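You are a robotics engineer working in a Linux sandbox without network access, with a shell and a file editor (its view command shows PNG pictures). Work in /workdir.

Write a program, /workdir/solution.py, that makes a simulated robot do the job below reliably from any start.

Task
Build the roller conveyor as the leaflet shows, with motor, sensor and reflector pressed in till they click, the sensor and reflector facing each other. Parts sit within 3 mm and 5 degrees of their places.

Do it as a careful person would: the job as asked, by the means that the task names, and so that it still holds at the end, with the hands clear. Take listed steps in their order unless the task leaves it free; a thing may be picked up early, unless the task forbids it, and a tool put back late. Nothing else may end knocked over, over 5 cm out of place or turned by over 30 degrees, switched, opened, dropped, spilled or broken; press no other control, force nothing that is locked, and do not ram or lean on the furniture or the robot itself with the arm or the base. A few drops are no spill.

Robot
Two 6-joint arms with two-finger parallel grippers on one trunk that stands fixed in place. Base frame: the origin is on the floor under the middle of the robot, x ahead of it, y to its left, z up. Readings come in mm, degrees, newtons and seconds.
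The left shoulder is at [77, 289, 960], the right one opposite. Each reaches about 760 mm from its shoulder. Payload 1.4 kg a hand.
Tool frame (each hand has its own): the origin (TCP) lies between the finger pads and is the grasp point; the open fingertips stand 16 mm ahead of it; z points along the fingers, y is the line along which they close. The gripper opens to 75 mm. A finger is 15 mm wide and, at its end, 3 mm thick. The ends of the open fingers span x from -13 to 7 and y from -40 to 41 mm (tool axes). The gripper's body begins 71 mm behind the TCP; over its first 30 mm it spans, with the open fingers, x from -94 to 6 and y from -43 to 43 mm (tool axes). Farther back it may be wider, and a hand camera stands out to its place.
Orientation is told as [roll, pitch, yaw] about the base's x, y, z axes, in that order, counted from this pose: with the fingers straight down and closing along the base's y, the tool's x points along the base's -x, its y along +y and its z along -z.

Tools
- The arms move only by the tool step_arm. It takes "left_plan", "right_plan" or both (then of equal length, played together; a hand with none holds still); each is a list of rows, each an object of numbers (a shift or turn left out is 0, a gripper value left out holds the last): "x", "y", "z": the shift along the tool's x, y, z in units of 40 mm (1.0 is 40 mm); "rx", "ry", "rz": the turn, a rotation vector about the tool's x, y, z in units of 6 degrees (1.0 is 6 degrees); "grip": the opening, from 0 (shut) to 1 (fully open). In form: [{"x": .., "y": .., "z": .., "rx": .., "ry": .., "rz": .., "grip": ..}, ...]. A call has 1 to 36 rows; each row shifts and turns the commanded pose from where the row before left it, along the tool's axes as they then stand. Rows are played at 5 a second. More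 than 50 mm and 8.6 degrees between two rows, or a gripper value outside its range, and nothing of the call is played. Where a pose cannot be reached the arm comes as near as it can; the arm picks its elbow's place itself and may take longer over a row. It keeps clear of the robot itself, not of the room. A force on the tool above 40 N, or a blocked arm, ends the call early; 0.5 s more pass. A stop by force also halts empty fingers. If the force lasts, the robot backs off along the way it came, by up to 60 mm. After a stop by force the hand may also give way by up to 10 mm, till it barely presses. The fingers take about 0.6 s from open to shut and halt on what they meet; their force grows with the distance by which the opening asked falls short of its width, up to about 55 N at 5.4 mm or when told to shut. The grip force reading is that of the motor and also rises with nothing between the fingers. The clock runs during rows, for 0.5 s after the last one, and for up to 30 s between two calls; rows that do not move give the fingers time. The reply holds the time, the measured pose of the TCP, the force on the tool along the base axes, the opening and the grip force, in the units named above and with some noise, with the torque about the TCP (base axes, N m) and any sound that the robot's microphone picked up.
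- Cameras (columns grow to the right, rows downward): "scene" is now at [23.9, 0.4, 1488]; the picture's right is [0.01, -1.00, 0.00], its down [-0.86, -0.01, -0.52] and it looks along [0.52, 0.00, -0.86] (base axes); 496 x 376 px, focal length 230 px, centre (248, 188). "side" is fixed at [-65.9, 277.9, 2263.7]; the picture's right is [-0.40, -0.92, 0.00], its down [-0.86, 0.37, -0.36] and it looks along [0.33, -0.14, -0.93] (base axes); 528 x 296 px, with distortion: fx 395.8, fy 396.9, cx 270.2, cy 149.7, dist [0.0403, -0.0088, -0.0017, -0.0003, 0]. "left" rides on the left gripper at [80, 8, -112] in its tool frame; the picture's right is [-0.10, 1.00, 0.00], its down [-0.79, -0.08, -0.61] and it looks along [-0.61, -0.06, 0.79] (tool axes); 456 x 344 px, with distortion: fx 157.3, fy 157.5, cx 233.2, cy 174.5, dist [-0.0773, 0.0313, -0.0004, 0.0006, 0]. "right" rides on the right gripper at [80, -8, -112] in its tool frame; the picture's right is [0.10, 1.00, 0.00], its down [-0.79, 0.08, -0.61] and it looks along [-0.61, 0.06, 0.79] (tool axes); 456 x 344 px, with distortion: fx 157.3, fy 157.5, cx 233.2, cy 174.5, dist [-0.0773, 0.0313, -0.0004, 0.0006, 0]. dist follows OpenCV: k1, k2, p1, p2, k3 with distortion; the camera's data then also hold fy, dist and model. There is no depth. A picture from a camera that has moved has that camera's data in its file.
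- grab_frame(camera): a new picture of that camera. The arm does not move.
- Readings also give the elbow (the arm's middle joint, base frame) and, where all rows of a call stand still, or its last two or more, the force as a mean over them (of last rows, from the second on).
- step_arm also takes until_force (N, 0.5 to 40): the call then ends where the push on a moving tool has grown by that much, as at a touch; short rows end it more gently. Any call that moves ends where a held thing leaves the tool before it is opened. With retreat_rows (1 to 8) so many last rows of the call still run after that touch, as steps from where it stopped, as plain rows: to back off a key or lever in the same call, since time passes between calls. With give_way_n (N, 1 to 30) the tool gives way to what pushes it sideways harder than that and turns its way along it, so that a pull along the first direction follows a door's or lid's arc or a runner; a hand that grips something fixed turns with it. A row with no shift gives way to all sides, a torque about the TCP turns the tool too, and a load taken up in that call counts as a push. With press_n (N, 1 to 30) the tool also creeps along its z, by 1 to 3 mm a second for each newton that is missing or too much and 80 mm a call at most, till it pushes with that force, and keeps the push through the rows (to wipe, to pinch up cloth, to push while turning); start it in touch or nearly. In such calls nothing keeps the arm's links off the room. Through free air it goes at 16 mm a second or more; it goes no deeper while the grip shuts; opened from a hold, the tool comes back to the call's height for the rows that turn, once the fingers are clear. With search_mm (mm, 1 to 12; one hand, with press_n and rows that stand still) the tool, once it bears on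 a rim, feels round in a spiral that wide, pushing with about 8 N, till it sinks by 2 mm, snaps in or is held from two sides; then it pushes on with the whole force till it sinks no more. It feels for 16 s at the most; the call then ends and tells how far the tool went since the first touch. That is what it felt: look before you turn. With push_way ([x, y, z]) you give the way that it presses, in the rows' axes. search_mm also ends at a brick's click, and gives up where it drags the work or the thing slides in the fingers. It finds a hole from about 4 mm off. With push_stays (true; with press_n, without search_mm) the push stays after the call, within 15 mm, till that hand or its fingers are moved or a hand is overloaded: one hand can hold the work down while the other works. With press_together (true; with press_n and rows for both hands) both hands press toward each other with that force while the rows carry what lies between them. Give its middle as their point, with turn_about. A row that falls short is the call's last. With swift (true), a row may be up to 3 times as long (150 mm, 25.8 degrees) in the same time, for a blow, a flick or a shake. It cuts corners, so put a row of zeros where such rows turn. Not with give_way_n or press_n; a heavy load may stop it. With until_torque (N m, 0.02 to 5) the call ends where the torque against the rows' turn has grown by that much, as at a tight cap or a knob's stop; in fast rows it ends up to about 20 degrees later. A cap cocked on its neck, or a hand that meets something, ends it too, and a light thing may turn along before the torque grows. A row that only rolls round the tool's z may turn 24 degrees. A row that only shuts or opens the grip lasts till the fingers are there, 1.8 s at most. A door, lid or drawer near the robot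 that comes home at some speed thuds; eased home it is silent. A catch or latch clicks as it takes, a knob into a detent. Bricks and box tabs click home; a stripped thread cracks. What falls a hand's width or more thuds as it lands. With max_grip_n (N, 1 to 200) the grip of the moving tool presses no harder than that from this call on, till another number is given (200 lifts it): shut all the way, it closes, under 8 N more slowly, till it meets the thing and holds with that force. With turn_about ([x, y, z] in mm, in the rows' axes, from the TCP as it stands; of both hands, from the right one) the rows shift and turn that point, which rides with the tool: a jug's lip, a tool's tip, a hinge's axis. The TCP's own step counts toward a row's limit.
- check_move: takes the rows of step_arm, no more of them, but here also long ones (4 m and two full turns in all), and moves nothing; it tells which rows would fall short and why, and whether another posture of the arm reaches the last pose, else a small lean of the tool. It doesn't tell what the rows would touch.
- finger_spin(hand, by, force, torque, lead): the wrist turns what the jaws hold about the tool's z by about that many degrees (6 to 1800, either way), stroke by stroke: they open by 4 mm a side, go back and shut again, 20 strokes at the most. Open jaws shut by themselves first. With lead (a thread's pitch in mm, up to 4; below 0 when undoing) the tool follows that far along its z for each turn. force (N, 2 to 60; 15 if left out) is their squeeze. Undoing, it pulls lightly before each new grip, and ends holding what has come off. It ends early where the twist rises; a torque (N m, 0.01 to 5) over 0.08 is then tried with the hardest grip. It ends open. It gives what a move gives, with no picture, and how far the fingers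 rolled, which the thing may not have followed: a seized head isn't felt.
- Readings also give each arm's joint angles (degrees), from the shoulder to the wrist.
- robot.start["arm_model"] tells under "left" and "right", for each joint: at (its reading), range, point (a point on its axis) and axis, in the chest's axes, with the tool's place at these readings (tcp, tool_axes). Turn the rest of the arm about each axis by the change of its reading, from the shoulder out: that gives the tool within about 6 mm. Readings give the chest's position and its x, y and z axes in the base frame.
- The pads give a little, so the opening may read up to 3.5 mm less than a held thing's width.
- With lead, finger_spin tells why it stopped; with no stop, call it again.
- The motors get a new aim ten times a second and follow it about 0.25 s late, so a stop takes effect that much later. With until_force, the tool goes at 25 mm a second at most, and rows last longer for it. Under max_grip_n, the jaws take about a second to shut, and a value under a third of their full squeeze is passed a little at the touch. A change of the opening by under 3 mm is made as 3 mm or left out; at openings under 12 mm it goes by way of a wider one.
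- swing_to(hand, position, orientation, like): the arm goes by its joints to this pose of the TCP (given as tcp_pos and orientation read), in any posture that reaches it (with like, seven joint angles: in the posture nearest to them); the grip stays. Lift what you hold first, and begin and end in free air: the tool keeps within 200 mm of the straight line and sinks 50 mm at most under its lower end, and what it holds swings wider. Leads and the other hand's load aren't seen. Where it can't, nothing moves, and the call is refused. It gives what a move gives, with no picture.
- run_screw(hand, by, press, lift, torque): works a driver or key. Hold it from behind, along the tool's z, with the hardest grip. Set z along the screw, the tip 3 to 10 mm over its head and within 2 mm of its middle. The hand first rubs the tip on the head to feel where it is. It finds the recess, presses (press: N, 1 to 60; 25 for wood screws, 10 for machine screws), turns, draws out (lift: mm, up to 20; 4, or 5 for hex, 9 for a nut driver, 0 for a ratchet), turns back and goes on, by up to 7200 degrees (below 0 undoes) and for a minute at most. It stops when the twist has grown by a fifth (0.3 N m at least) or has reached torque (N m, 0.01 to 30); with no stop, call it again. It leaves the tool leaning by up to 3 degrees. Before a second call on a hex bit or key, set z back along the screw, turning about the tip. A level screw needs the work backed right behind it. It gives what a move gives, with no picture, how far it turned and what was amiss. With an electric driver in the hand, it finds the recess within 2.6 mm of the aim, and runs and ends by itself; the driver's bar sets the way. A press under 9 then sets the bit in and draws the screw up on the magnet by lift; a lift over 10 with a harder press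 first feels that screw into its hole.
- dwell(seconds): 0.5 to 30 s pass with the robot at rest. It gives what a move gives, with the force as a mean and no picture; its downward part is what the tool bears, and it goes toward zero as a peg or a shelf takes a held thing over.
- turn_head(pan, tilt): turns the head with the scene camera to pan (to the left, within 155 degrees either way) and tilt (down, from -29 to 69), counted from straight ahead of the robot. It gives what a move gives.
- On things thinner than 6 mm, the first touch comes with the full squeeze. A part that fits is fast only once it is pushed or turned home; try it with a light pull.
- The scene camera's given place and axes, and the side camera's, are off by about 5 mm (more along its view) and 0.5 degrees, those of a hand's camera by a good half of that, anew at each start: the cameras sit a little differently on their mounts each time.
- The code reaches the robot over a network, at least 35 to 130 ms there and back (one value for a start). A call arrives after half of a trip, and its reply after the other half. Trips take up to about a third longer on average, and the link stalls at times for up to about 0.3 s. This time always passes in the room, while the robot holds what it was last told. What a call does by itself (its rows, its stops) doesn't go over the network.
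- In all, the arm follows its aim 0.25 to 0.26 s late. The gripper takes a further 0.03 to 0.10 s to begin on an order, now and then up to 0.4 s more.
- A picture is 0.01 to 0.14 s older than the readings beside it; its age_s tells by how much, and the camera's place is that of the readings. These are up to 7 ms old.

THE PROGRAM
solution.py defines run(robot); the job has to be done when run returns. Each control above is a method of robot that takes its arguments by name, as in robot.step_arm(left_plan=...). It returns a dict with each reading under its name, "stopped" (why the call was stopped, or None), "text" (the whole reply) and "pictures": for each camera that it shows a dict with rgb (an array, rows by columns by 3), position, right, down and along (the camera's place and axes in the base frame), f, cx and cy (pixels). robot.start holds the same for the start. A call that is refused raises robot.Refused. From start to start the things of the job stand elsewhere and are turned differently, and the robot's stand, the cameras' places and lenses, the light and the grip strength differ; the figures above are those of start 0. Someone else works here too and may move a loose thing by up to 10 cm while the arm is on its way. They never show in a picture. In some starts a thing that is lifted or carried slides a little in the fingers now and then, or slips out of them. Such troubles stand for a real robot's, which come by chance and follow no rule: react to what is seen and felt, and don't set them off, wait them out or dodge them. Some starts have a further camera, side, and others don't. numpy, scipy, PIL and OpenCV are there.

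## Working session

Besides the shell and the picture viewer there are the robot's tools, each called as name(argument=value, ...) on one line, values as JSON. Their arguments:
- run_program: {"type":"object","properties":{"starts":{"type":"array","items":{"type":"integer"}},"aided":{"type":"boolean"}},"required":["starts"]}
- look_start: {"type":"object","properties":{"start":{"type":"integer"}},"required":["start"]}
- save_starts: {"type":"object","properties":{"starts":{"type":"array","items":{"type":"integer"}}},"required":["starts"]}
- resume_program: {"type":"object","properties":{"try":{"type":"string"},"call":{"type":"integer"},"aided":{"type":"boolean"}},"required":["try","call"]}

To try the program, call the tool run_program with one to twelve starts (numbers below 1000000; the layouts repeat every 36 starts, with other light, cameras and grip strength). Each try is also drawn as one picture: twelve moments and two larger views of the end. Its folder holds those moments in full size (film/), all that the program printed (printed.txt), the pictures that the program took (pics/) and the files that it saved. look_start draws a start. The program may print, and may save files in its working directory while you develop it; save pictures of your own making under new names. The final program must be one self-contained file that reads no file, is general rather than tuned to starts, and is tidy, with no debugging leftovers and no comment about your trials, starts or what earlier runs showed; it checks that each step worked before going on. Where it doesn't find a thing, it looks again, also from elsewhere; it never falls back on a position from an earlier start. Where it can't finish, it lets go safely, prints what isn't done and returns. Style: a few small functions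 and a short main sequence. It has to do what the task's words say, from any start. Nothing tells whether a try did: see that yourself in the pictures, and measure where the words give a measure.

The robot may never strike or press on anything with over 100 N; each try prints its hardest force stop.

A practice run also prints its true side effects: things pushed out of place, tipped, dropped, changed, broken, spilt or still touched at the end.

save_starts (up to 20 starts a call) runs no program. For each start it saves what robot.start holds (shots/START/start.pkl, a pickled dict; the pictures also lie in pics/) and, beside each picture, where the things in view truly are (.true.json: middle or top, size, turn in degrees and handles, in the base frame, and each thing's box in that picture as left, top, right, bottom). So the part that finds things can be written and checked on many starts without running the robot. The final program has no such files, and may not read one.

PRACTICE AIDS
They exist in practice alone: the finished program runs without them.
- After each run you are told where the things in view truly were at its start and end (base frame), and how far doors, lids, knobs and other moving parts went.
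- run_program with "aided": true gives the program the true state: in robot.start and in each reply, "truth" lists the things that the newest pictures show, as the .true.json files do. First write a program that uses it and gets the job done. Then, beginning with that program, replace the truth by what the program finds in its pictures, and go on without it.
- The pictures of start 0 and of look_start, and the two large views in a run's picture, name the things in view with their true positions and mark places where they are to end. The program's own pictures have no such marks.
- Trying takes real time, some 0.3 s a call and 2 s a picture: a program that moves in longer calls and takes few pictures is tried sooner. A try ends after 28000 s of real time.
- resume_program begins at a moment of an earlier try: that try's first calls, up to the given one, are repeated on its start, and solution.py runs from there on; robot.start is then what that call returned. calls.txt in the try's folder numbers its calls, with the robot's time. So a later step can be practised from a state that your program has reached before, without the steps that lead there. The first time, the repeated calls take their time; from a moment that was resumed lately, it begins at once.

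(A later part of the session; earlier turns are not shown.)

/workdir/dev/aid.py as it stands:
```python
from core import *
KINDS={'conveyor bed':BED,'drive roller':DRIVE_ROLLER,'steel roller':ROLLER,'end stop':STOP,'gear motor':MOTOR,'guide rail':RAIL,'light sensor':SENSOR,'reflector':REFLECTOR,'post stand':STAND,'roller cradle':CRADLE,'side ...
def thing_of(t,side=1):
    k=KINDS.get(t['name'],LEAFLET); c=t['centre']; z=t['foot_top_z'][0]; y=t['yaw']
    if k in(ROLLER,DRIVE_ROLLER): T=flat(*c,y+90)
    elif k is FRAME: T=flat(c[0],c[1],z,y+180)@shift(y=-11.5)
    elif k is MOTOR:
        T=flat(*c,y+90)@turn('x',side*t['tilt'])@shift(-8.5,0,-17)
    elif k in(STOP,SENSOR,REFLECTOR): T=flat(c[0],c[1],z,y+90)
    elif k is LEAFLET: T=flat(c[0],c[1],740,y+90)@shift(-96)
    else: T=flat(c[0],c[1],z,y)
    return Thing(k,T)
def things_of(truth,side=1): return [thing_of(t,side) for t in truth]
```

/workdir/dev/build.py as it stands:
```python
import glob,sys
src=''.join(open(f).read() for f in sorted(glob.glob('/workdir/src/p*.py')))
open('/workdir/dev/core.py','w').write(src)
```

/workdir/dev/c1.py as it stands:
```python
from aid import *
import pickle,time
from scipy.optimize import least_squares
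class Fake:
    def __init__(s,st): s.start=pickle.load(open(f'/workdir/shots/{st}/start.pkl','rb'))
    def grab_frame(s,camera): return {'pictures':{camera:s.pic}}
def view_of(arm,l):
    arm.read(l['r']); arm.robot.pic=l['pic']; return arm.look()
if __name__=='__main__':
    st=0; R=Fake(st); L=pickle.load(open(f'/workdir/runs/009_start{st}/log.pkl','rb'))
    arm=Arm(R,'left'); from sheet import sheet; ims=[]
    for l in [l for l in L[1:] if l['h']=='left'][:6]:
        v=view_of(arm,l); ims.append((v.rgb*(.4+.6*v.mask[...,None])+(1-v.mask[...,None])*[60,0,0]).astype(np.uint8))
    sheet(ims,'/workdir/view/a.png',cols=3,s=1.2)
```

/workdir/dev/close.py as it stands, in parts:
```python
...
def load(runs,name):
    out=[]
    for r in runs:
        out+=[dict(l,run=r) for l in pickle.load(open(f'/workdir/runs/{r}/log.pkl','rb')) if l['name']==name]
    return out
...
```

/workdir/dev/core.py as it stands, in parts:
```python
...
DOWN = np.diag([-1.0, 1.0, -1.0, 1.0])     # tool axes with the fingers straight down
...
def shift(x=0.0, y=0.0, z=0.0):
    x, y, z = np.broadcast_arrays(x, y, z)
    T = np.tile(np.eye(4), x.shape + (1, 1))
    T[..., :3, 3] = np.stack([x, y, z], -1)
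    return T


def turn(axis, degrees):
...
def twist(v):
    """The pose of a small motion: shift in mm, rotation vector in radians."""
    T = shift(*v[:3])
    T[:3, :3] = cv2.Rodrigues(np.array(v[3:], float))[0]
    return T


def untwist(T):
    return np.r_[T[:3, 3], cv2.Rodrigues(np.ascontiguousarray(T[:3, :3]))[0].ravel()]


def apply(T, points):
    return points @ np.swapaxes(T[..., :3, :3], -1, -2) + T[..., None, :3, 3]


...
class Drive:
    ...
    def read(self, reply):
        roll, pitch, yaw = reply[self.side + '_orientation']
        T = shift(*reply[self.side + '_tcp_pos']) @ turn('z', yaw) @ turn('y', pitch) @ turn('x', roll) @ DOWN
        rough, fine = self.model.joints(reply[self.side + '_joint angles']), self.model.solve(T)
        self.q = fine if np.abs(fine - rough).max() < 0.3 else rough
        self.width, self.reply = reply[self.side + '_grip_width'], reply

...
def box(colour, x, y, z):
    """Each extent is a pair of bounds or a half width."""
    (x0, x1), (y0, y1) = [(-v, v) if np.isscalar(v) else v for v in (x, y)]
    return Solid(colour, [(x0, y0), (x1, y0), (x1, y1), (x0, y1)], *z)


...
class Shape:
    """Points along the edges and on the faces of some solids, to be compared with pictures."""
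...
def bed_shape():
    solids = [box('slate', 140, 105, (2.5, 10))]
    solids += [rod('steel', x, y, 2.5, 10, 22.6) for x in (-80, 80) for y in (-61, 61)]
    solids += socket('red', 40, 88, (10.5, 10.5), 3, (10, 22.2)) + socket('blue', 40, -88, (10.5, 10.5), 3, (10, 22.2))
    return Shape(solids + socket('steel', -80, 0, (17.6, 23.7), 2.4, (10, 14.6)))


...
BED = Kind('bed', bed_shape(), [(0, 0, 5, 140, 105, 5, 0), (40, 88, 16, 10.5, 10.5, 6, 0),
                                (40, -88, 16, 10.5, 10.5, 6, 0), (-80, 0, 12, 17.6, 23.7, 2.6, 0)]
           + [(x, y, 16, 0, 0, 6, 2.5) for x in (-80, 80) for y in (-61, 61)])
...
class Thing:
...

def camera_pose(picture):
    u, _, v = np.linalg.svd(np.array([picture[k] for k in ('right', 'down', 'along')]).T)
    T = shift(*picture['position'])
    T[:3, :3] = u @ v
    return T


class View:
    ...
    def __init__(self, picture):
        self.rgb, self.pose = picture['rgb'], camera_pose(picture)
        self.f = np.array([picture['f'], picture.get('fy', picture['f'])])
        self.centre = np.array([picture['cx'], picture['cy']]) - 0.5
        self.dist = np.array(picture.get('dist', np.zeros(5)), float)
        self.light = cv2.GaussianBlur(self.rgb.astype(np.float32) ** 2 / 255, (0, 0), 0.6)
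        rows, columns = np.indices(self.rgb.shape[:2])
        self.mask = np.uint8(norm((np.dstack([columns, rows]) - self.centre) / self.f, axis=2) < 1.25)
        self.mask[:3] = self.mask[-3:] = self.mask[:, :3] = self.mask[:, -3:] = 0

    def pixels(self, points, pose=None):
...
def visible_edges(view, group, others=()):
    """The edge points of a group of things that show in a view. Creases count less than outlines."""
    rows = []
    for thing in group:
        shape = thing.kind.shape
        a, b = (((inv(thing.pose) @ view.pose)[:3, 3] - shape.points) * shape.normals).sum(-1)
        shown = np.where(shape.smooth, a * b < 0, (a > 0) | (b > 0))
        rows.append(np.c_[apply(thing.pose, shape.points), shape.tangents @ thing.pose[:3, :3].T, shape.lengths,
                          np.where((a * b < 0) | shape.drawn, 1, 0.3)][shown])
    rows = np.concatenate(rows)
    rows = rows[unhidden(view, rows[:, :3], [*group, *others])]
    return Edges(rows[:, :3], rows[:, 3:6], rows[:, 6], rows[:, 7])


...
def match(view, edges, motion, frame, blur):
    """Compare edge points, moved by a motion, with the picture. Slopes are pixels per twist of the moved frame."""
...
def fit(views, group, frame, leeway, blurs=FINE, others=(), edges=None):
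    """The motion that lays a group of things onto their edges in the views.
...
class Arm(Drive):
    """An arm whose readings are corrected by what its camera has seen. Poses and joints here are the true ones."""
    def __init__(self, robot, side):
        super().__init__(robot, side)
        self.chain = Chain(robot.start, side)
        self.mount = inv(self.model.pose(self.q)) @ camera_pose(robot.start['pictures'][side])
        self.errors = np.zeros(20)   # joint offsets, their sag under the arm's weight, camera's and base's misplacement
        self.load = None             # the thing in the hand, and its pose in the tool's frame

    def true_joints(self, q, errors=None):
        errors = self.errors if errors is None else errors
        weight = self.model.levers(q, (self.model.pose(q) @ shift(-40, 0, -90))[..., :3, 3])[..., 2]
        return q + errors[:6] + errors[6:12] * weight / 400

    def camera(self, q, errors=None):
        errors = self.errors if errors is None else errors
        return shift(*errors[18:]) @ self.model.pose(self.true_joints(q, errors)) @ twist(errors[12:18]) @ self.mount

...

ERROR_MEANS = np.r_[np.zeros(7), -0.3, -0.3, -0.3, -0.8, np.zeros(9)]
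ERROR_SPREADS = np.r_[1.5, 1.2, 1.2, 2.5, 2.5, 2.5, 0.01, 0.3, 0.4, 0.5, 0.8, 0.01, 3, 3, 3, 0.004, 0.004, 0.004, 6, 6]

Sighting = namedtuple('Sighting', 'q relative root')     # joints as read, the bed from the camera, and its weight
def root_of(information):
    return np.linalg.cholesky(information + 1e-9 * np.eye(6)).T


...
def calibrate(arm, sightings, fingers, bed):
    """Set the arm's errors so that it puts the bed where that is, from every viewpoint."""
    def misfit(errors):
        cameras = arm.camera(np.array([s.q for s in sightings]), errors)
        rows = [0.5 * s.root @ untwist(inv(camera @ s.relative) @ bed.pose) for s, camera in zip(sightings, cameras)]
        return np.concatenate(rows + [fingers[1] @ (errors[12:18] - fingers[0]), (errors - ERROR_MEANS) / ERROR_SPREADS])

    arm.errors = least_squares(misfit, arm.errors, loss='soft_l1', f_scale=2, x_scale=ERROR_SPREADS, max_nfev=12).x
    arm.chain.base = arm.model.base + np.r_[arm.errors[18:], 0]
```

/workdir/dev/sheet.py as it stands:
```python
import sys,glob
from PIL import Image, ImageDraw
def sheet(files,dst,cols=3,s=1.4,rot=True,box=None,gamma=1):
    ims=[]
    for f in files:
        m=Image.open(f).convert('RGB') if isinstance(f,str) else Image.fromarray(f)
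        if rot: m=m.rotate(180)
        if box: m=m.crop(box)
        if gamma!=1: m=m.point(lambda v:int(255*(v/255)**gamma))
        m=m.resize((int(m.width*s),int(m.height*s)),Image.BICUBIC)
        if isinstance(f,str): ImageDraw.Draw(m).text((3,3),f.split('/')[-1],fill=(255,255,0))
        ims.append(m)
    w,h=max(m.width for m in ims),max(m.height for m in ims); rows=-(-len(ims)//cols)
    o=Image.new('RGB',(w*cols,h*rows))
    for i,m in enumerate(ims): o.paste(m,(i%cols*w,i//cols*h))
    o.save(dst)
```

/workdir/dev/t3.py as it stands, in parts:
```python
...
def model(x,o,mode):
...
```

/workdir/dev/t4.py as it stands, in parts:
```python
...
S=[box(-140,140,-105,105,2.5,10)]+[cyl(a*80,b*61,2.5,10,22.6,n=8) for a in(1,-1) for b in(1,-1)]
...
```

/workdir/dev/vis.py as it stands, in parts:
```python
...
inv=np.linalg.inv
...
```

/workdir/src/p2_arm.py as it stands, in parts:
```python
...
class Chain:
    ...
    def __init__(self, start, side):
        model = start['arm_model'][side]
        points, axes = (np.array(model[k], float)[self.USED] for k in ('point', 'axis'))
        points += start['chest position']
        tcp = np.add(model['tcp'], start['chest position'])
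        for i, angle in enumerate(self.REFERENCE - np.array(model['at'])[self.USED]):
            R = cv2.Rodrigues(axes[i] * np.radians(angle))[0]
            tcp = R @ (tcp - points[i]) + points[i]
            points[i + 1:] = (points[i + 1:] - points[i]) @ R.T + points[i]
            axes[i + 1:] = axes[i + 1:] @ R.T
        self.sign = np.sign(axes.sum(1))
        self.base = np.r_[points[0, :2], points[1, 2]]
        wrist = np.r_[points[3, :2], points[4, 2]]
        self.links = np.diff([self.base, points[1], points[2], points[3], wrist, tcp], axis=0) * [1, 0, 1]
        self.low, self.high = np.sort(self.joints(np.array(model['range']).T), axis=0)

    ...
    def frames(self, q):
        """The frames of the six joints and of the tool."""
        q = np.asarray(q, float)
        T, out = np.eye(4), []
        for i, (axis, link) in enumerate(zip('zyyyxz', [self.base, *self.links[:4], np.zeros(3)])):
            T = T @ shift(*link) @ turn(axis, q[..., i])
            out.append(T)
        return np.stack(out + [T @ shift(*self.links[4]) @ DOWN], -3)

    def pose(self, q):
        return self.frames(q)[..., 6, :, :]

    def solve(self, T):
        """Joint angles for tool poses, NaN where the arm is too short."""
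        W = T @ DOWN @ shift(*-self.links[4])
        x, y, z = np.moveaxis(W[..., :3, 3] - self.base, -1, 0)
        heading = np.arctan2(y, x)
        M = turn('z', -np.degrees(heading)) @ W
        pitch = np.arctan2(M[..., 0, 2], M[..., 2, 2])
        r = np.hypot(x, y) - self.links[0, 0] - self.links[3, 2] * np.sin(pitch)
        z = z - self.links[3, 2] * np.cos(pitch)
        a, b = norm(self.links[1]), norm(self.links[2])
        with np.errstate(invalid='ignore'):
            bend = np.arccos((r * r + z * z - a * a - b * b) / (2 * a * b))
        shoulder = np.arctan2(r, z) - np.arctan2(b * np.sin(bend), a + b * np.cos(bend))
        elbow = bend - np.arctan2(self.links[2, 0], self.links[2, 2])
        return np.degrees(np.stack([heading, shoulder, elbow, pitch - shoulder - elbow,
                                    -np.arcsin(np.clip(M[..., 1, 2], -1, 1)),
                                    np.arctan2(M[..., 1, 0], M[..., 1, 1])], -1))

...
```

```bash
cd /workdir/dev; export OMP_NUM_THREADS=1 OPENBLAS_NUM_THREADS=1; python t4.py "pass" 2>&1 | tail -3; grep -n "def wall" -A4 ba.py; cat > draw.py <<'EOF'
from core import *
def draw(view,group,others=(),s=3,crop=True,gamma=.7,m=10,edges=None):
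    im=cv2.resize((255*(view.rgb/255)**gamma).astype(np.uint8),None,fx=s,fy=s,interpolation=cv2.INTER_CUBIC); U=[]
    for t in group:
        e=visible_edges(view,[t],[o for o in list(group)+list(others) if o is not t])
        if not len(e.points): continue
        M=match(view,e,np.eye(4),t.pose,1); uv=view.pixels(e.points); U.append(uv)
        tr=M.weights/np.maximum(M.weights.max(),1e-9)
        for p,k,sz in zip(uv,M.weights,e.sizes):
            c=np.round((p+.5)*s-.5).astype(int)
            im[c[1]:c[1]+2,c[0]:c[0]+2]=(0,255,0) if k>.2*sz else (255,0,255)
    if crop and U:
        U=np.concatenate(U); lo=np.maximum(U.min(0)-m,0)*s; hi=(U.max(0)+m)*s
        im=im[int(lo[1]):int(hi[1]),int(lo[0]):int(hi[0])]
    return np.ascontiguousarray(im)
EOF
cat > c5.py <<'EOF'
from c1 import *
from draw import draw
from sheet import sheet
D=pickle.load(open('sight.pkl','rb')); st=0; B,S,F=D[st]; bed=Thing(BED,B)
L=[l for l in pickle.load(open(f'/workdir/runs/009_start{st}/log.pkl','rb'))[1:] if l['h']=='left']
arm=Arm(Fake(st),'left'); ims=[]
for k in(0,8):
    v=view_of(arm,L[k]); v.pose=B@inv(S[0][k][1]); ims.append(draw(v,[bed],s=5))
sheet(ims,'/workdir/view/a.png',cols=1,s=1)
EOF
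python c5.py
```

```text
pass [229. 229. 298. 277. 179.] 
 mean [ 0.43 -0.76 -0.8  -0.   -0.1   0.37 -0.26 -0.15 -0.01] 
 mad  [1.   1.76 0.88 0.61 0.54 0.7  0.57 0.38 0.21]
25:def wall(x,y,hx,hy,w,z0,z1):
26-    return [box(x-hx,x+hx,y-hy,y-hy+w,z0,z1),box(x-hx,x+hx,y+hy-w,y+hy,z0,z1),box(x-hx,x-hx+w,y-hy+w,y+hy-w,z0,z1),box(x+hx-w,x+hx,y-hy+w,y+hy-w,z0,z1)]
```

View /workdir/view/a.png

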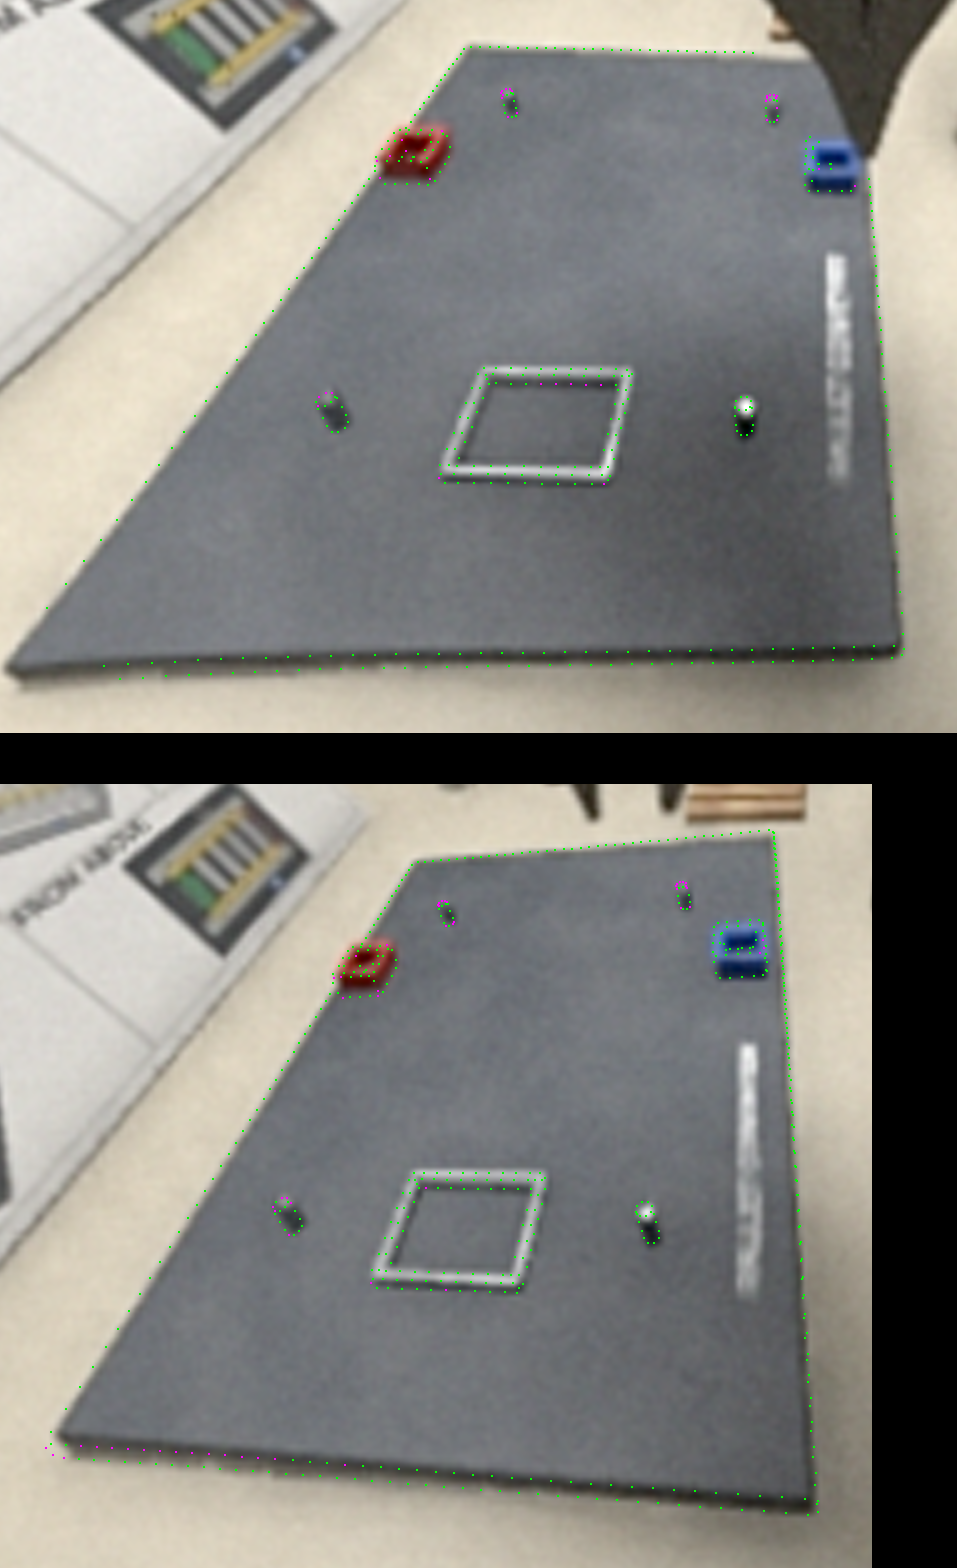

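```bash
cd /workdir/dev; export OMP_NUM_THREADS=1 OPENBLAS_NUM_THREADS=1; python t5.py 2>&1 | tail -12
```

```text
[ 0.    9.85  6.32  0.61  0.   -0.  ] [0.   2.28 0.26 0.26 0.16 0.01]
0 left [157.3 157.5] [232.7 174. ] [-0.08  0.03] delta [-0.78 -1.12  1.59 -3.15 -1.17  0.3  -6.75  2.34] rms 0.388 0.370
0 right [157.3 157.5] [232.7 174. ] [-0.08  0.03] delta [-1.   -2.26  1.25 -1.1  -0.48 -0.29 -5.14  1.82] rms 0.436 0.416
2 left [157.3 157.5] [232.7 174. ] [-0.08  0.03] delta [ -0.42  -1.06  -0.07  -4.05  -0.91   0.35 -10.36  -0.93] rms 0.409 0.392
2 right [157.3 157.5] [232.7 174. ] [-0.08  0.03] delta [-3.37 -4.35  0.59 -4.4  -0.98 -0.05 -8.48  1.01] rms 0.386 0.370
30 left [157.3 157.5] [232.7 174. ] [-0.08  0.03] delta [-0.9  -1.83 -0.06 -2.71 -0.79  0.12 -7.62 -0.08] rms 0.363 0.353
30 right [157.3 157.5] [232.7 174. ] [-0.08  0.03] delta [-1.21 -1.27  0.42 -3.08 -0.43  0.05 -5.63  1.2 ] rms 0.365 0.345
5 left [157.3 157.5] [232.7 174. ] [-0.08  0.03] delta [-1.19 -2.09 -1.1  -2.57 -1.34  0.29 -7.64 -2.06] rms 0.351 0.337
6 left [157.3 157.5] [232.7 174. ] [-0.08  0.03] delta [-0.64 -2.42 -0.23 -1.79 -0.62 -0.01 -7.35 -0.97] rms 0.393 0.370
[0.47 0.53 0.5  0.87 0.28 0.11 1.19 0.8 ]
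```

```bash
cd /workdir/dev; export OMP_NUM_THREADS=1 OPENBLAS_NUM_THREADS=1; cat > c6.py <<'EOF'
from c1 import *
np.set_printoptions(precision=2,suppress=True,linewidth=160)
D=pickle.load(open('sight.pkl','rb')); rows=[]
for st,(B,S,F) in D.items():
    L=pickle.load(open(f'/workdir/runs/009_start{st}/log.pkl','rb'))[1:]; bed=Thing(BED,B)
    for h,seen,f in zip(('left','right'),S,F):
        seen=[Sighting(*s) for s in seen]; arm=Arm(Fake(st),h); calibrate(arm,seen,f,bed)
        for l in [l for l in L if l['h']==h]:
            v=view_of(arm,l); r,c=np.indices(v.mask.shape); R=norm((np.dstack([c,r])-v.centre)/v.f,axis=2)
            full=v.mask.copy(); full[(R>=1.25)&(r<200)&(r>3)&(c>3)&(c<452)]=1; v.mask[R>.9]=0
            ft=fit([v],[bed],B,(2,2,2,.15,.15,.2),(3,2,1.4,1,1,1)); v.pose=inv(ft.motion)@v.pose; v.mask=full
            e=visible_edges(v,[bed]); M=match(v,e,np.eye(4),B,1.5); uv=v.pixels(e.points); P=apply(inv(B),e.points)
            t=v.pixels(e.points+.1*e.tangents)-uv; t/=norm(t,axis=1)[:,None]; n=t[:,::-1]*[1,-1]
            rad=(uv-v.centre)/v.f; rr=norm(rad,axis=1); out=np.sign((n*(uv-v.pixels(B[None,:3,3]))).sum(1))
            plate=(np.abs(P[:,0])>139)|(np.abs(P[:,1])>104)
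            kind=np.where(plate,np.where(P[:,2]<5,1,np.where(e.sizes>.5,0,2)),3)
            rows.append(np.c_[rr,(n*rad).sum(1)/rr,M.offsets,M.weights/e.sizes,kind,out,uv,np.full(len(rr),st)])
A=np.concatenate(rows); A=A[A[:,3]>.15]
for k,name in enumerate(['top outline','bottom','top crease','features']):
    print(name)
    for a in np.arange(0,1.6,.15):
        m=(A[:,4]==k)&(A[:,0]>a)&(A[:,0]<=a+.15); r=m&(np.abs(A[:,1])>.7)
        if r.sum()>20: print('  r %.2f n %d radial %.2f  outward %.2f'%(a,r.sum(),np.median(A[r,2]/A[r,1]),np.median(A[m,2]*A[m,5])))
EOF
python c6.py
```

```text
top outline
  r 0.00 n 910 radial 0.06  outward -0.12
  r 0.15 n 2185 radial 0.09  outward -0.10
  r 0.30 n 1810 radial 0.02  outward -0.09
  r 0.45 n 1454 radial -0.06  outward -0.09
  r 0.60 n 1410 radial -0.01  outward -0.06
  r 0.75 n 1280 radial -0.01  outward -0.05
  r 0.90 n 1445 radial 0.10  outward -0.03
  r 1.05 n 712 radial 0.22  outward 0.01
  r 1.20 n 300 radial 0.26  outward -0.13
  r 1.35 n 89 radial 0.50  outward -0.11
bottom
  r 0.00 n 29 radial 0.00  outward 0.05
  r 0.15 n 48 radial -0.02  outward 0.06
  r 0.30 n 500 radial -0.02  outward -0.00
  r 0.45 n 1053 radial 0.02  outward 0.03
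  r 0.60 n 1288 radial 0.02  outward 0.02
  r 0.75 n 1357 radial 0.04  outward 0.04
  r 0.90 n 1072 radial 0.18  outward 0.11
  r 1.05 n 412 radial 0.33  outward 0.15
  r 1.20 n 119 radial 0.23  outward 0.16
top crease
  r 0.00 n 28 radial -0.12  outward 0.16
  r 0.15 n 52 radial 0.34  outward 0.24
  r 0.30 n 516 radial 0.53  outward 0.39
  r 0.45 n 1080 radial 0.59  outward 0.52
  r 0.60 n 1240 radial 0.30  outward 0.38
  r 0.75 n 1281 radial 0.35  outward 0.36
  r 0.90 n 1036 radial 0.51  outward 0.46
  r 1.05 n 391 radial 0.16  outward 0.33
  r 1.20 n 119 radial 0.56  outward 0.44
features
  r 0.00 n 1308 radial -0.03  outward 0.01
  r 0.15 n 4848 radial -0.02  outward 0.04
  r 0.30 n 6734 radial -0.03  outward 0.04
  r 0.45 n 6473 radial 0.00  outward 0.06
  r 0.60 n 5233 radial 0.04  outward 0.06
  r 0.75 n 3345 radial 0.08  outward 0.07
  r 0.90 n 1913 radial 0.15  outward 0.12
  r 1.05 n 792 radial 0.15  outward 0.11
  r 1.20 n 113 radial -0.06  outward -0.07
```

```bash
cd /workdir; python - <<'EOF'
p='/workdir/src/p5_vision.py'; s=open(p).read()
s=s.replace("| shape.drawn, 1, 0.3)","| shape.drawn, 1, TUNE['crease'])").replace("self.rgb.astype(np.float32) ** 2 / 255, (0, 0), 0.6)","255 * (self.rgb.astype(np.float32) / 255) ** TUNE['gamma'], (0, 0), TUNE['blur'])")
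s=s.replace("def camera_pose","TUNE = dict(crease=0.3, gamma=2, blur=0.6)\n\n\ndef camera_pose")
open(p,'w').write(s)
EOF
python dev/build.py; cd dev; export OMP_NUM_THREADS=1 OPENBLAS_NUM_THREADS=1; cat > c7.py <<'EOF'
from c1 import *
import core,sys
np.set_printoptions(precision=2,suppress=True,linewidth=160)
D=pickle.load(open('sight.pkl','rb'))
for code in sys.argv[1:]:
  core.TUNE.update(crease=.3,gamma=2,blur=.6); zb=2.5; gr=0; exec(code); E=[]; P=[]
  sh=bed_shape(); BED.shape=Shape([box('slate',140+gr,105+gr,(zb,10))]+sh.solids[1:])
  for st,(B,S,F) in D.items():
    L=pickle.load(open(f'/workdir/runs/009_start{st}/log.pkl','rb'))[1:]; bed=Thing(BED,B)
    for h,seen,f in list(zip(('left','right'),S,F))[st%4//2::2]:
        seen=[Sighting(*s) for s in seen]; arm=Arm(Fake(st),h); calibrate(arm,seen,f,bed); seen=[]
        for l in [l for l in L if l['h']==h]:
            v=view_of(arm,l); ft=fit([v],[bed],B,(15,15,15,4,4,4),(2,1.4,1.4,1,1,1,1)); seen.append(Sighting(v.q,inv(v.pose)@ft.motion@B,root_of(ft.information)))
        calibrate(arm,seen,f,bed); P.append(np.r_[arm.errors[12:15]-f[0][:3],arm.errors[7:11]])
        for s in seen:
            C=arm.camera(s.q); tip=inv(arm.mount)
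            E.append(np.r_[(C@tip)[:3,3]-(B@inv(s.relative)@tip)[:3,3],np.degrees(untwist(C@s.relative@inv(B))[3:]),norm(s.root@untwist(inv(C@s.relative)@B))])
  print(code,'\n  ',np.mean(E,0),np.std(E,0),np.mean(P,0),flush=True)
EOF
(python c7.py "pass" "core.TUNE['crease']=.1" "core.TUNE['crease']=0" "core.TUNE.update(crease=0,gamma=1.5)" > /tmp/a.txt &) ; python c7.py "core.TUNE['crease']=0;zb=2" "core.TUNE['crease']=0;zb=1" "core.TUNE['crease']=0;zb=3.5" "core.TUNE['crease']=0;gr=-.2"; sleep 3; cat /tmp/a.txt
```

```text
core.TUNE['crease']=0;zb=2 
   [ 1.71  0.33  0.63 -0.1   0.55 -0.03  8.2 ] [1.36 1.38 1.33 0.39 0.38 0.23 3.48] [ 0.54 -0.03 -1.26 -0.28 -0.22 -0.46 -2.12]
core.TUNE['crease']=0;zb=1 
   [ 1.69  0.35  0.59 -0.11  0.54 -0.03  8.3 ] [1.36 1.39 1.33 0.4  0.38 0.23 3.53] [ 0.59 -0.03 -1.34 -0.23 -0.23 -0.43 -2.08]
core.TUNE['crease']=0;zb=3.5 
   [ 1.76  0.3   0.69 -0.09  0.57 -0.03  8.15] [1.41 1.39 1.34 0.38 0.39 0.24 3.44] [ 0.47 -0.03 -1.11 -0.36 -0.21 -0.5  -2.21]
core.TUNE['crease']=0;gr=-.2 
   [ 1.78  0.31  0.73 -0.1   0.59 -0.03  8.19] [1.35 1.34 1.33 0.37 0.37 0.23 3.48] [ 0.44 -0.03 -1.03 -0.36 -0.25 -0.48 -2.25]
pass 
   [ 1.63  0.33  0.57 -0.1   0.53 -0.03  8.44] [1.23 1.29 1.25 0.35 0.35 0.22 3.69] [ 0.59 -0.03 -1.38 -0.29 -0.2  -0.47 -2.04]
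core.TUNE['crease']=.1 
   [ 1.7   0.32  0.63 -0.1   0.55 -0.03  8.26] [1.33 1.35 1.31 0.38 0.37 0.23 3.52] [ 0.54 -0.03 -1.26 -0.3  -0.21 -0.47 -2.12]
core.TUNE['crease']=0 
   [ 1.73  0.32  0.65 -0.1   0.56 -0.03  8.18] [1.37 1.38 1.33 0.39 0.38 0.23 3.45] [ 0.52 -0.03 -1.21 -0.3  -0.22 -0.47 -2.14]
core.TUNE.update(crease=0,gamma=1.5) 
   [ 1.77  0.36  0.65 -0.11  0.57 -0.03  8.23] [1.45 1.41 1.35 0.4  0.41 0.24 3.43] [ 0.6  -0.03 -1.4  -0.26 -0.23 -0.42 -2.  ]
```

```bash
cd /workdir/dev; export OMP_NUM_THREADS=1 OPENBLAS_NUM_THREADS=1; cat > c8.py <<'EOF'
from c1 import *
import core,sys,os
np.set_printoptions(precision=2,suppress=True,linewidth=180)
if not os.path.exists('sight2.pkl'):
  D=pickle.load(open('sight.pkl','rb')); O=[]
  for st,(B,S,F) in D.items():
    L=pickle.load(open(f'/workdir/runs/009_start{st}/log.pkl','rb'))[1:]; bed=Thing(BED,B)
    for h,seen,f in zip(('left','right'),S,F):
        seen=[Sighting(*s) for s in seen]; arm=Arm(Fake(st),h); calibrate(arm,seen,f,bed); seen=[]
        for l in [l for l in L if l['h']==h]:
            v=view_of(arm,l); ft=fit([v],[bed],B,(15,15,15,4,4,4),(2,1.4,1.4,1,1,1,1)); seen.append((v.q,inv(v.pose)@ft.motion@B,root_of(ft.information)))
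        O.append((st,h,B,seen,f,arm.errors))
  pickle.dump(O,open('sight2.pkl','wb'))
O=pickle.load(open('sight2.pkl','rb'))
for mode in sys.argv[1:]:
  E=[];X=[]
  for st,h,B,seen,f,e0 in O[::2]:
    arm=Arm(Fake(st),h); Q=np.array([s[0] for s in seen]); L0=arm.model.links.copy()
    sig=np.r_[ERROR_SPREADS,10 if 'z' in mode else 1e-3,[3 if 'l' in mode else 1e-3]*7,[1 if 't' in mode else 1e-3]*2,[1 if 'g' in mode else 1e-3]*6]
    if 'h' in mode: sig[12:18]*=4
    def cams(x):
        arm.model.links=L0.copy(); arm.model.links[[0,1,2,2,3,4,4],[0,2,0,2,2,0,2]]+=x[21:28]
        return shift(z=x[20])@shift(*arm.model.base)@turn('x',x[28])@turn('y',x[29])@shift(*-arm.model.base)@arm.camera(Q+x[30:36]*(Q-Q.mean(0))/50,x[:20])
    def res(x):
        return np.concatenate([.5*s[2]@untwist(inv(c@s[1])@B) for s,c in zip(seen,cams(x))]+[(f[1]@(x[12:18]-f[0]))*(0 if 'h' in mode else 1),(x-np.r_[ERROR_MEANS,np.zeros(16)])/sig])
    r=least_squares(res,np.r_[e0,np.zeros(16)],loss='soft_l1',f_scale=2,x_scale=sig,max_nfev=15); x=r.x.copy(); tip=inv(arm.mount)
    for s,C in zip(seen,cams(x)):
        E.append(np.r_[(C@tip)[:3,3]-(B@inv(s[1])@tip)[:3,3],np.degrees(untwist(C@s[1]@inv(B))[3:]),norm(s[2]@untwist(inv(C@s[1])@B))])
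    x[12:18]-=f[0]; x[15:18]*=57; X.append(x)
  print(mode,np.mean(E,0),np.std(E,0)); print('   mean',np.mean(X,0)[6:]); print('   std ',np.std(X,0)[6:])
EOF
python c8.py - z l t g h zltgh
```

```text
- [ 1.56  0.69  0.58 -0.19  0.54 -0.09  7.94] [1.07 1.2  1.15 0.33 0.32 0.18 3.95]
   mean [ 0.   -0.47 -0.61 -0.2  -1.55  0.    0.43  0.02 -0.73  0.04  0.14  0.07  4.8   1.16 -0.   -0.   -0.   -0.   -0.   -0.   -0.   -0.    0.   -0.   -0.    0.   -0.    0.   -0.
 -0.  ]
   std  [0.   0.24 0.44 0.44 0.67 0.   0.21 0.06 0.5  0.1  0.04 0.12 5.58 2.67 0.   0.   0.   0.   0.   0.   0.   0.   0.   0.   0.   0.   0.   0.   0.   0.  ]
z [ 1.34  0.84  0.44 -0.25  0.45 -0.09  7.82] [1.   1.19 1.12 0.33 0.31 0.18 3.92]
   mean [ 0.   -0.58 -0.31 -0.46 -1.2   0.    0.51  0.04 -1.11  0.04  0.1   0.08  4.83  1.07 -2.66 -0.    0.   -0.   -0.    0.   -0.    0.    0.   -0.   -0.    0.   -0.    0.   -0.
 -0.  ]
   std  [0.   0.28 0.31 0.35 0.73 0.   0.22 0.06 0.55 0.09 0.03 0.12 5.48 2.71 1.29 0.   0.   0.   0.   0.   0.   0.   0.   0.   0.   0.   0.   0.   0.   0.  ]
l [ 1.26  0.82  0.5  -0.24  0.43 -0.09  7.62] [1.04 1.13 1.11 0.32 0.31 0.19 3.98]
   mean [ 0.   -0.29 -0.64 -0.8  -0.85 -0.   -0.04 -0.01  0.08  0.03 -0.    0.08  5.4   0.67 -0.   -1.7   0.14 -0.4  -0.21 -2.62 -0.86  2.04  0.   -0.    0.    0.   -0.    0.   -0.
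 -0.  ]
   std  [0.   0.11 0.38 0.35 0.44 0.   0.05 0.04 0.1  0.09 0.03 0.12 5.98 3.07 0.   2.69 0.26 1.11 0.31 1.5  0.3  1.15 0.   0.   0.   0.   0.   0.   0.   0.  ]
t [ 0.71 -0.15  0.56  0.09  0.27 -0.03  7.21] [0.94 1.24 1.1  0.32 0.3  0.18 4.18]
   mean [-0.   -0.24 -0.65 -0.26 -2.02 -0.    0.36  0.02 -0.56  0.04  0.14  0.03  2.82  0.85 -0.   -0.   -0.    0.    0.   -0.   -0.   -0.    0.15 -0.74  0.   -0.   -0.    0.   -0.
 -0.  ]
   std  [0.   0.15 0.42 0.42 0.79 0.   0.19 0.06 0.45 0.09 0.04 0.11 5.12 2.5  0.   0.   0.   0.   0.   0.   0.   0.   0.14 0.25 0.   0.   0.   0.   0.   0.  ]
g [ 1.4   0.79  0.41 -0.23  0.47 -0.09  7.67] [1.08 1.2  1.09 0.33 0.33 0.18 3.86]
   mean [ 0.   -0.22 -0.75 -0.93 -0.7   0.    0.42  0.02 -0.77  0.03  0.13  0.08  6.3   0.2  -0.   -0.   -0.    0.   -0.   -0.   -0.    0.    0.   -0.    0.18  0.31  0.01  0.23 -0.16
 -0.07]
   std  [0.   0.07 0.34 0.32 0.13 0.   0.19 0.06 0.45 0.09 0.02 0.12 5.48 2.58 0.   0.   0.   0.   0.   0.   0.   0.   0.   0.   0.13 0.2  0.09 0.15 0.14 0.04]
h [ 1.3   0.51  0.63 -0.15  0.46 -0.07  7.75] [1.02 1.13 1.14 0.32 0.3  0.18 3.99]
   mean [ 0.   -0.42 -0.57 -0.34 -1.41 -0.    0.97 -0.54 -0.78 -0.12  0.    0.08  4.73  1.29 -0.   -0.   -0.   -0.   -0.   -0.   -0.    0.    0.   -0.   -0.    0.   -0.    0.   -0.
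 -0.  ]
   std  [0.   0.23 0.43 0.42 0.47 0.   0.36 0.43 0.88 0.08 0.05 0.13 5.46 2.76 0.   0.   0.   0.   0.   0.   0.   0.   0.   0.   0.   0.   0.   0.   0.   0.  ]
zltgh [ 0.36  0.08  0.36 -0.    0.13 -0.03  6.71] [0.85 1.1  1.   0.28 0.29 0.17 3.92]
   mean [ 0.   -0.17 -0.23 -0.5  -0.79 -0.    0.44 -0.07 -1.28 -0.01  0.03  0.07  4.45 -0.22 -4.88 -0.87  0.56 -0.37 -0.25 -0.4  -0.32  0.11  0.11 -0.76  0.22  0.17 -0.06 -0.11 -0.11
 -0.1 ]
   std  [0.   0.1  0.08 0.15 0.16 0.   0.62 0.44 1.86 0.07 0.05 0.13 5.56 3.06 3.05 1.59 1.   1.11 0.43 0.49 0.37 0.09 0.11 0.16 0.14 0.21 0.24 0.25 0.19 0.06]
```

```bash
cd /workdir/dev; export OMP_NUM_THREADS=1 OPENBLAS_NUM_THREADS=1; sed -i 's/in O\[::2\]:/in O:/; s/    x\[12:18\]-=f\[0\]; x\[15:18\]\*=57; X.append(x)/    x[12:18]-=f[0]; x[15:18]*=57; X.append(x); print(st,h[0],round(yaw_of(B)),x[[0,1,2,7,8,9,10,18,19,20,28,29]],round(r.cost))/' c8.py; python c8.py zt
```

```text
0 l -85 [ 0.09 -0.02  0.23 -0.22 -0.16 -0.21 -2.49  0.74  2.34 -1.73  0.42 -0.57] 148
0 r -85 [  0.39   0.56  -0.4   -0.41  -0.37  -0.6   -0.79 -19.84  -3.5   -0.34  -0.37  -1.17] 140
2 l -99 [ 0.38  0.06 -0.62 -0.07 -0.42 -0.83 -0.52 -7.15  5.5  -1.79  0.21 -0.31] 132
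2 r -99 [ 0.37  0.26 -0.45 -0.19 -0.05 -0.67 -2.44 -5.02  4.88 -3.42 -0.36 -0.57] 158
5 l 168 [-0.41 -0.1   0.61 -0.49 -0.06 -0.84 -1.73  3.34 -0.74 -1.4  -0.02 -0.88] 145
5 r 168 [-0.89 -0.03 -0.21 -0.23 -0.27 -1.01 -2.25  8.19 -1.42 -7.66 -0.38 -0.72] 147
6 l -92 [-0.34  0.44 -0.72 -0.26 -0.61 -0.81 -2.13  6.44  0.89 -6.78 -0.19 -1.21] 87
6 r -92 [  0.06   0.22  -0.24  -0.15  -0.11  -0.96  -1.12 -11.45  -4.17  -0.07  -0.59  -0.71] 139
20 l -96 [-0.5   0.08  0.3  -0.26 -0.49 -0.71 -2.54  5.    0.33 -2.75 -0.   -1.03] 148
20 r -96 [  0.01   0.26   0.26  -0.11  -0.01  -0.19  -0.7  -12.71   0.03   0.06  -0.68  -0.81] 123
30 l -92 [-0.18 -0.21  0.87 -0.5   0.   -0.38 -0.96  6.95 -2.13 -5.76 -0.1  -1.2 ] 129
30 r -92 [ 0.62  0.96 -0.12 -0.01  0.03 -0.73 -3.81 15.59 -3.75 -5.63  0.29 -1.03] 138
zt [ 0.32  0.2   0.37 -0.05  0.12 -0.02  7.12] [1.1  1.2  1.   0.31 0.34 0.2  3.81]
   mean [-0.   -0.24 -0.21 -0.66 -1.79 -0.    0.6  -0.03 -1.4   0.05  0.09  0.01 -0.83 -0.15 -3.11 -0.   -0.    0.    0.    0.   -0.    0.   -0.15 -0.85  0.    0.   -0.   -0.   -0.
 -0.  ]
   std  [0.   0.15 0.21 0.26 0.95 0.   0.34 0.09 0.89 0.13 0.11 0.12 9.96 3.04 2.6  0.   0.   0.   0.   0.   0.   0.   0.33 0.28 0.   0.   0.   0.   0.   0.  ]
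```

```bash
cd /workdir/dev; export OMP_NUM_THREADS=1 OPENBLAS_NUM_THREADS=1; cat > c9.py <<'EOF'
from c1 import *
np.set_printoptions(precision=2,suppress=True,linewidth=180)
O=pickle.load(open('sight2.pkl','rb')); A=[];Y=[];Z=[]
for st,h,B,seen,f,e0 in O:
    arm=Arm(Fake(st),h); arm.errors=e0
    for s in seen:
        C=arm.camera(s[0]); r=np.degrees(untwist(C@s[1]@inv(B))[3:]); v=B[:2,3]-C[:2,3]; d=norm(v); v/=d; a=C[:2,2]/norm(C[:2,2]); hd=np.radians(s[0][0])
        A+=[[1,0,-v[1],-a[1],v[0],-np.sin(hd),np.cos(hd)*(1 if h=='left' else -1)],[0,1,v[0],a[0],v[1],np.cos(hd),np.sin(hd)*(1 if h=='left' else -1)]]; Y+=[r[0],r[1]]
        Z.append(np.r_[np.degrees(np.arctan2(v[1],v[0])),r[:2],d,C[2,3]-740])
A=np.array(A);Y=np.array(Y);Z=np.array(Z)
for cols in([0,1],[2],[3],[5],[5,6],range(7)):
    c=np.linalg.lstsq(A[:,list(cols)],Y,rcond=None)[0]; print(list(cols),c,np.std(Y-A[:,list(cols)]@c))
for a in range(-180,180,30):
    m=(Z[:,0]>a)&(Z[:,0]<=a+30)
    if m.sum(): print(a,m.sum(),Z[m].mean(0))
EOF
python c9.py
```

```text
[0, 1] [-0.03  0.59] 0.3686580471785332
[2] [0.3] 0.4749948053647395
[3] [0.26] 0.4792606821253606
[5] [0.34] 0.47608022362695995
[5, 6] [ 0.34 -0.48] 0.3753723680031791
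[0, 1, 2, 3, 4, 5, 6] [-0.05  0.79  0.16 -0.01  0.   -0.38  0.01] 0.34619483668366124
-180 1 [-150.37   -0.21    0.1    72.87  267.96]
-120 5 [-97.12  -0.18   0.17  86.12 261.51]
-90 39 [-72.64  -0.09   0.69 158.67 249.29]
-60 52 [-42.91   0.     0.58 164.57 255.65]
-30 42 [-14.02  -0.25   0.45 153.51 251.48]
0 34 [ 18.37  -0.13   0.65 155.7  250.36]
30 54 [ 44.47   0.11   0.7  158.36 250.13]
60 47 [ 72.31   0.15   0.57 156.24 254.6 ]
90 11 [108.06  -0.04   0.52 120.7  265.71]
120 3 [130.42  -0.36   0.37  80.54 271.68]
```

```bash
cd /workdir; python - <<'EOF'
p='/workdir/src/p2_arm.py'; s=open(p).read()
s=s.replace("""        self.base = np.r_[points[0, :2], points[1, 2]]
""","""        self.base = np.r_[points[0, :2], points[1, 2]]
        self.place = shift(*self.base)
""")
s=s.replace("T, out = np.eye(4), []","T, out = self.place, []").replace("[self.base, *self.links[:4], np.zeros(3)]","[np.zeros(3), *self.links[:4], np.zeros(3)]")
s=s.replace("W = T @ DOWN @ shift(*-self.links[4])","W = inv(self.place) @ T @ DOWN @ shift(*-self.links[4])").replace("np.moveaxis(W[..., :3, 3] - self.base, -1, 0)","np.moveaxis(W[..., :3, 3], -1, 0)")
open(p,'w').write(s)
p='/workdir/src/p6_hand.py'; s=open(p).read()
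s=s.replace("np.zeros(20)   # joint","ERROR_MEANS    # joint")
s=s.replace("        return shift(*errors[18:]) @ self.model.pose(self.true_joints(q, errors)) @ twist(errors[12:18]) @ self.mount","""        base = self.model.place @ twist(errors[18:]) @ inv(self.model.place)
        return base @ self.model.pose(self.true_joints(q, errors)) @ twist(errors[12:18]) @ self.mount""")
s=s.replace("    arm.chain.base = arm.model.base + np.r_[arm.errors[18:], 0]\n","    arm.chain.place = arm.model.place @ twist(arm.errors[18:])\n")
s=s.replace("ERROR_MEANS = np.r_[np.zeros(7), -0.3, -0.3, -0.3, -0.8, np.zeros(9)]","ERROR_MEANS = np.r_[np.zeros(7), -0.25, -0.2, -0.6, -1.2, np.zeros(9), -3, 0, -0.014, 0]")
s=s.replace("np.r_[1.5, 1.2, 1.2, 2.5, 2.5, 2.5, 0.01, 0.3, 0.4, 0.5, 0.8, 0.01, 3, 3, 3, 0.004, 0.004, 0.004, 6, 6]","np.r_[1.5, 0.8, 0.8, 2.5, 2.5, 2.5, 0.01, 0.2, 0.25, 0.3, 0.8, 0.01,\n                      3, 3, 3, 0.004, 0.004, 0.004, 8, 6, 3, 0.006, 0.006, 1e-4]")
s=s.replace("""        self.errors = ERROR_MEANS """,  """        self.errors = np.zeros(24) """)
open(p,'w').write(s)
EOF
python dev/build.py; cd dev; cat > c3.py <<'EOF'
from c1 import *
import core
np.set_printoptions(precision=2,suppress=True,linewidth=180)
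O=pickle.load(open('sight2.pkl','rb')); rng=np.random.default_rng(0)
for n in(5,7,10,24):
  E=[];P=[];W=[]
  for st,h,B,seen,f,e0 in O:
        seen=[Sighting(*s) for s in seen]; arm=Arm(Fake(st),h); bed=Thing(BED,B)
        calibrate(arm,seen,f,bed); full=arm.errors.copy()
        if n==24: print(st,h[0],arm.errors*np.r_[[1]*15,57,57,57,1,1,1,57,57,57])
        for rep in range(2 if n<24 else 1):
            arm.errors=np.zeros(24); i=rng.permutation(24); calibrate(arm,[seen[k] for k in i[:n]],f,bed)
            for k in (i[n:] if n<24 else i):
                s=seen[k]; C=arm.camera(s.q); tip=inv(arm.mount); u=untwist(inv(B)@C@s.relative)
                E.append(np.r_[u[:3],np.degrees(u[3:])])
            q=np.array([[0,55,-55,-35,0,0],[0,0,40,-40,0,0],[0,30,0,-30,0,60.]])
            W.append(arm.camera(q)[:,2,3]-arm.camera(q,full)[:,2,3])
  print(n,np.sqrt(np.mean(np.square(E),0)),np.percentile(np.abs(E),98,axis=0),np.std(W,0))
EOF
python c3.py
```

```text
5 [1.51 1.6  1.22 0.79 0.41 0.26] [3.53 4.03 3.32 2.65 1.09 0.61] [2.08 1.51 1.37]
7 [1.25 1.22 1.08 0.62 0.34 0.25] [2.76 2.77 2.84 1.44 0.9  0.56] [1.74 0.94 1.35]
10 [1.09 1.1  0.86 0.49 0.35 0.22] [2.59 2.52 2.19 1.26 0.84 0.53] [1.13 1.03 0.94]
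0 l [ 0.08  0.2   0.18  0.07 -0.78 -0.76 -0.   -0.2  -0.09 -0.5  -2.82  0.    1.44  0.33 -2.54 -0.18 -0.   -0.02  0.45  2.59 -2.05  0.3  -0.71  0.  ]
0 r [  0.47   0.31  -0.03  -4.53  -0.9   -3.55   0.    -0.15  -0.06  -0.11   0.08  -0.    -0.26  -4.27  -3.01  -0.1    0.12   0.04 -17.97  -3.95   0.37  -0.39  -0.41   0.  ]
2 l [ 0.38  0.13 -0.57 -1.42 -3.07 -2.83 -0.   -0.11 -0.33 -0.89 -0.88 -0.    4.15 -1.65 -2.97  0.12  0.12  0.18 -7.21  5.5  -2.46  0.12 -0.47  0.  ]
2 r [ 0.36  0.42 -0.46 -0.36 -1.99  0.23 -0.   -0.19 -0.08 -0.71 -2.81 -0.    3.66  1.99 -4.07  0.26  0.05  0.24 -5.24  4.82 -3.54 -0.23 -0.69  0.  ]
5 l [-0.48  0.13  0.44  0.07  1.   -1.51  0.   -0.11 -0.14 -0.2  -0.2  -0.    1.39  3.16 -2.24  0.01 -0.1   0.01  3.85 -0.04 -0.83  0.16 -0.52 -0.  ]
5 r [-0.89  0.12 -0.18  2.15  2.59  0.44  0.   -0.21 -0.28 -0.93 -2.48 -0.    0.82  0.33 -2.57  0.05  0.08 -0.08  8.15 -1.49 -7.11 -0.31 -0.77 -0.  ]
6 l [-0.29  0.08  0.29  1.5   0.69  1.1   0.   -0.01 -0.08 -0.06 -0.12  0.    1.12 -0.31 -2.58 -0.04  0.05 -0.01  8.9   0.46 -1.46  0.11 -0.17 -0.  ]
6 r [  0.06   0.29  -0.28  -2.29   0.42  -3.65   0.    -0.17  -0.16  -0.89  -1.43  -0.     0.59   3.59  -1.79   0.47   0.19   0.13 -11.51  -4.21  -0.77  -0.45  -0.81   0.  ]
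20 l [-0.45 -0.06  0.46  0.76  1.46  1.33 -0.   -0.02 -0.17 -0.17 -0.24 -0.    2.26  3.21 -2.14 -0.14  0.07 -0.    5.66 -0.32 -1.98  0.27 -0.41 -0.  ]
20 r [  0.01   0.35   0.24  -3.52  -0.39   2.16   0.    -0.13   0.03  -0.47  -1.09   0.    -0.45  -1.82  -3.05  -0.18   0.18  -0.06 -13.02  -0.17  -0.56  -0.56  -0.91  -0.  ]
30 l [-0.15  0.03  0.72  1.08  1.05 -0.41 -0.   -0.26 -0.1  -0.14 -0.18 -0.   -3.44  1.54 -1.09 -0.01  0.09 -0.02  6.95 -2.25 -4.06  0.07 -0.96 -0.  ]
30 r [ 0.58  0.48 -0.04  3.78 -0.3   0.3  -0.   -0.08 -0.03 -0.37 -2.76 -0.    0.26  0.57  2.3  -0.46 -0.22 -0.08 15.84 -2.69 -5.37 -0.01 -0.77  0.  ]
24 [0.83 0.79 0.73 0.45 0.31 0.2 ] [1.96 1.73 1.95 1.2  0.83 0.47] [0. 0. 0.]
```

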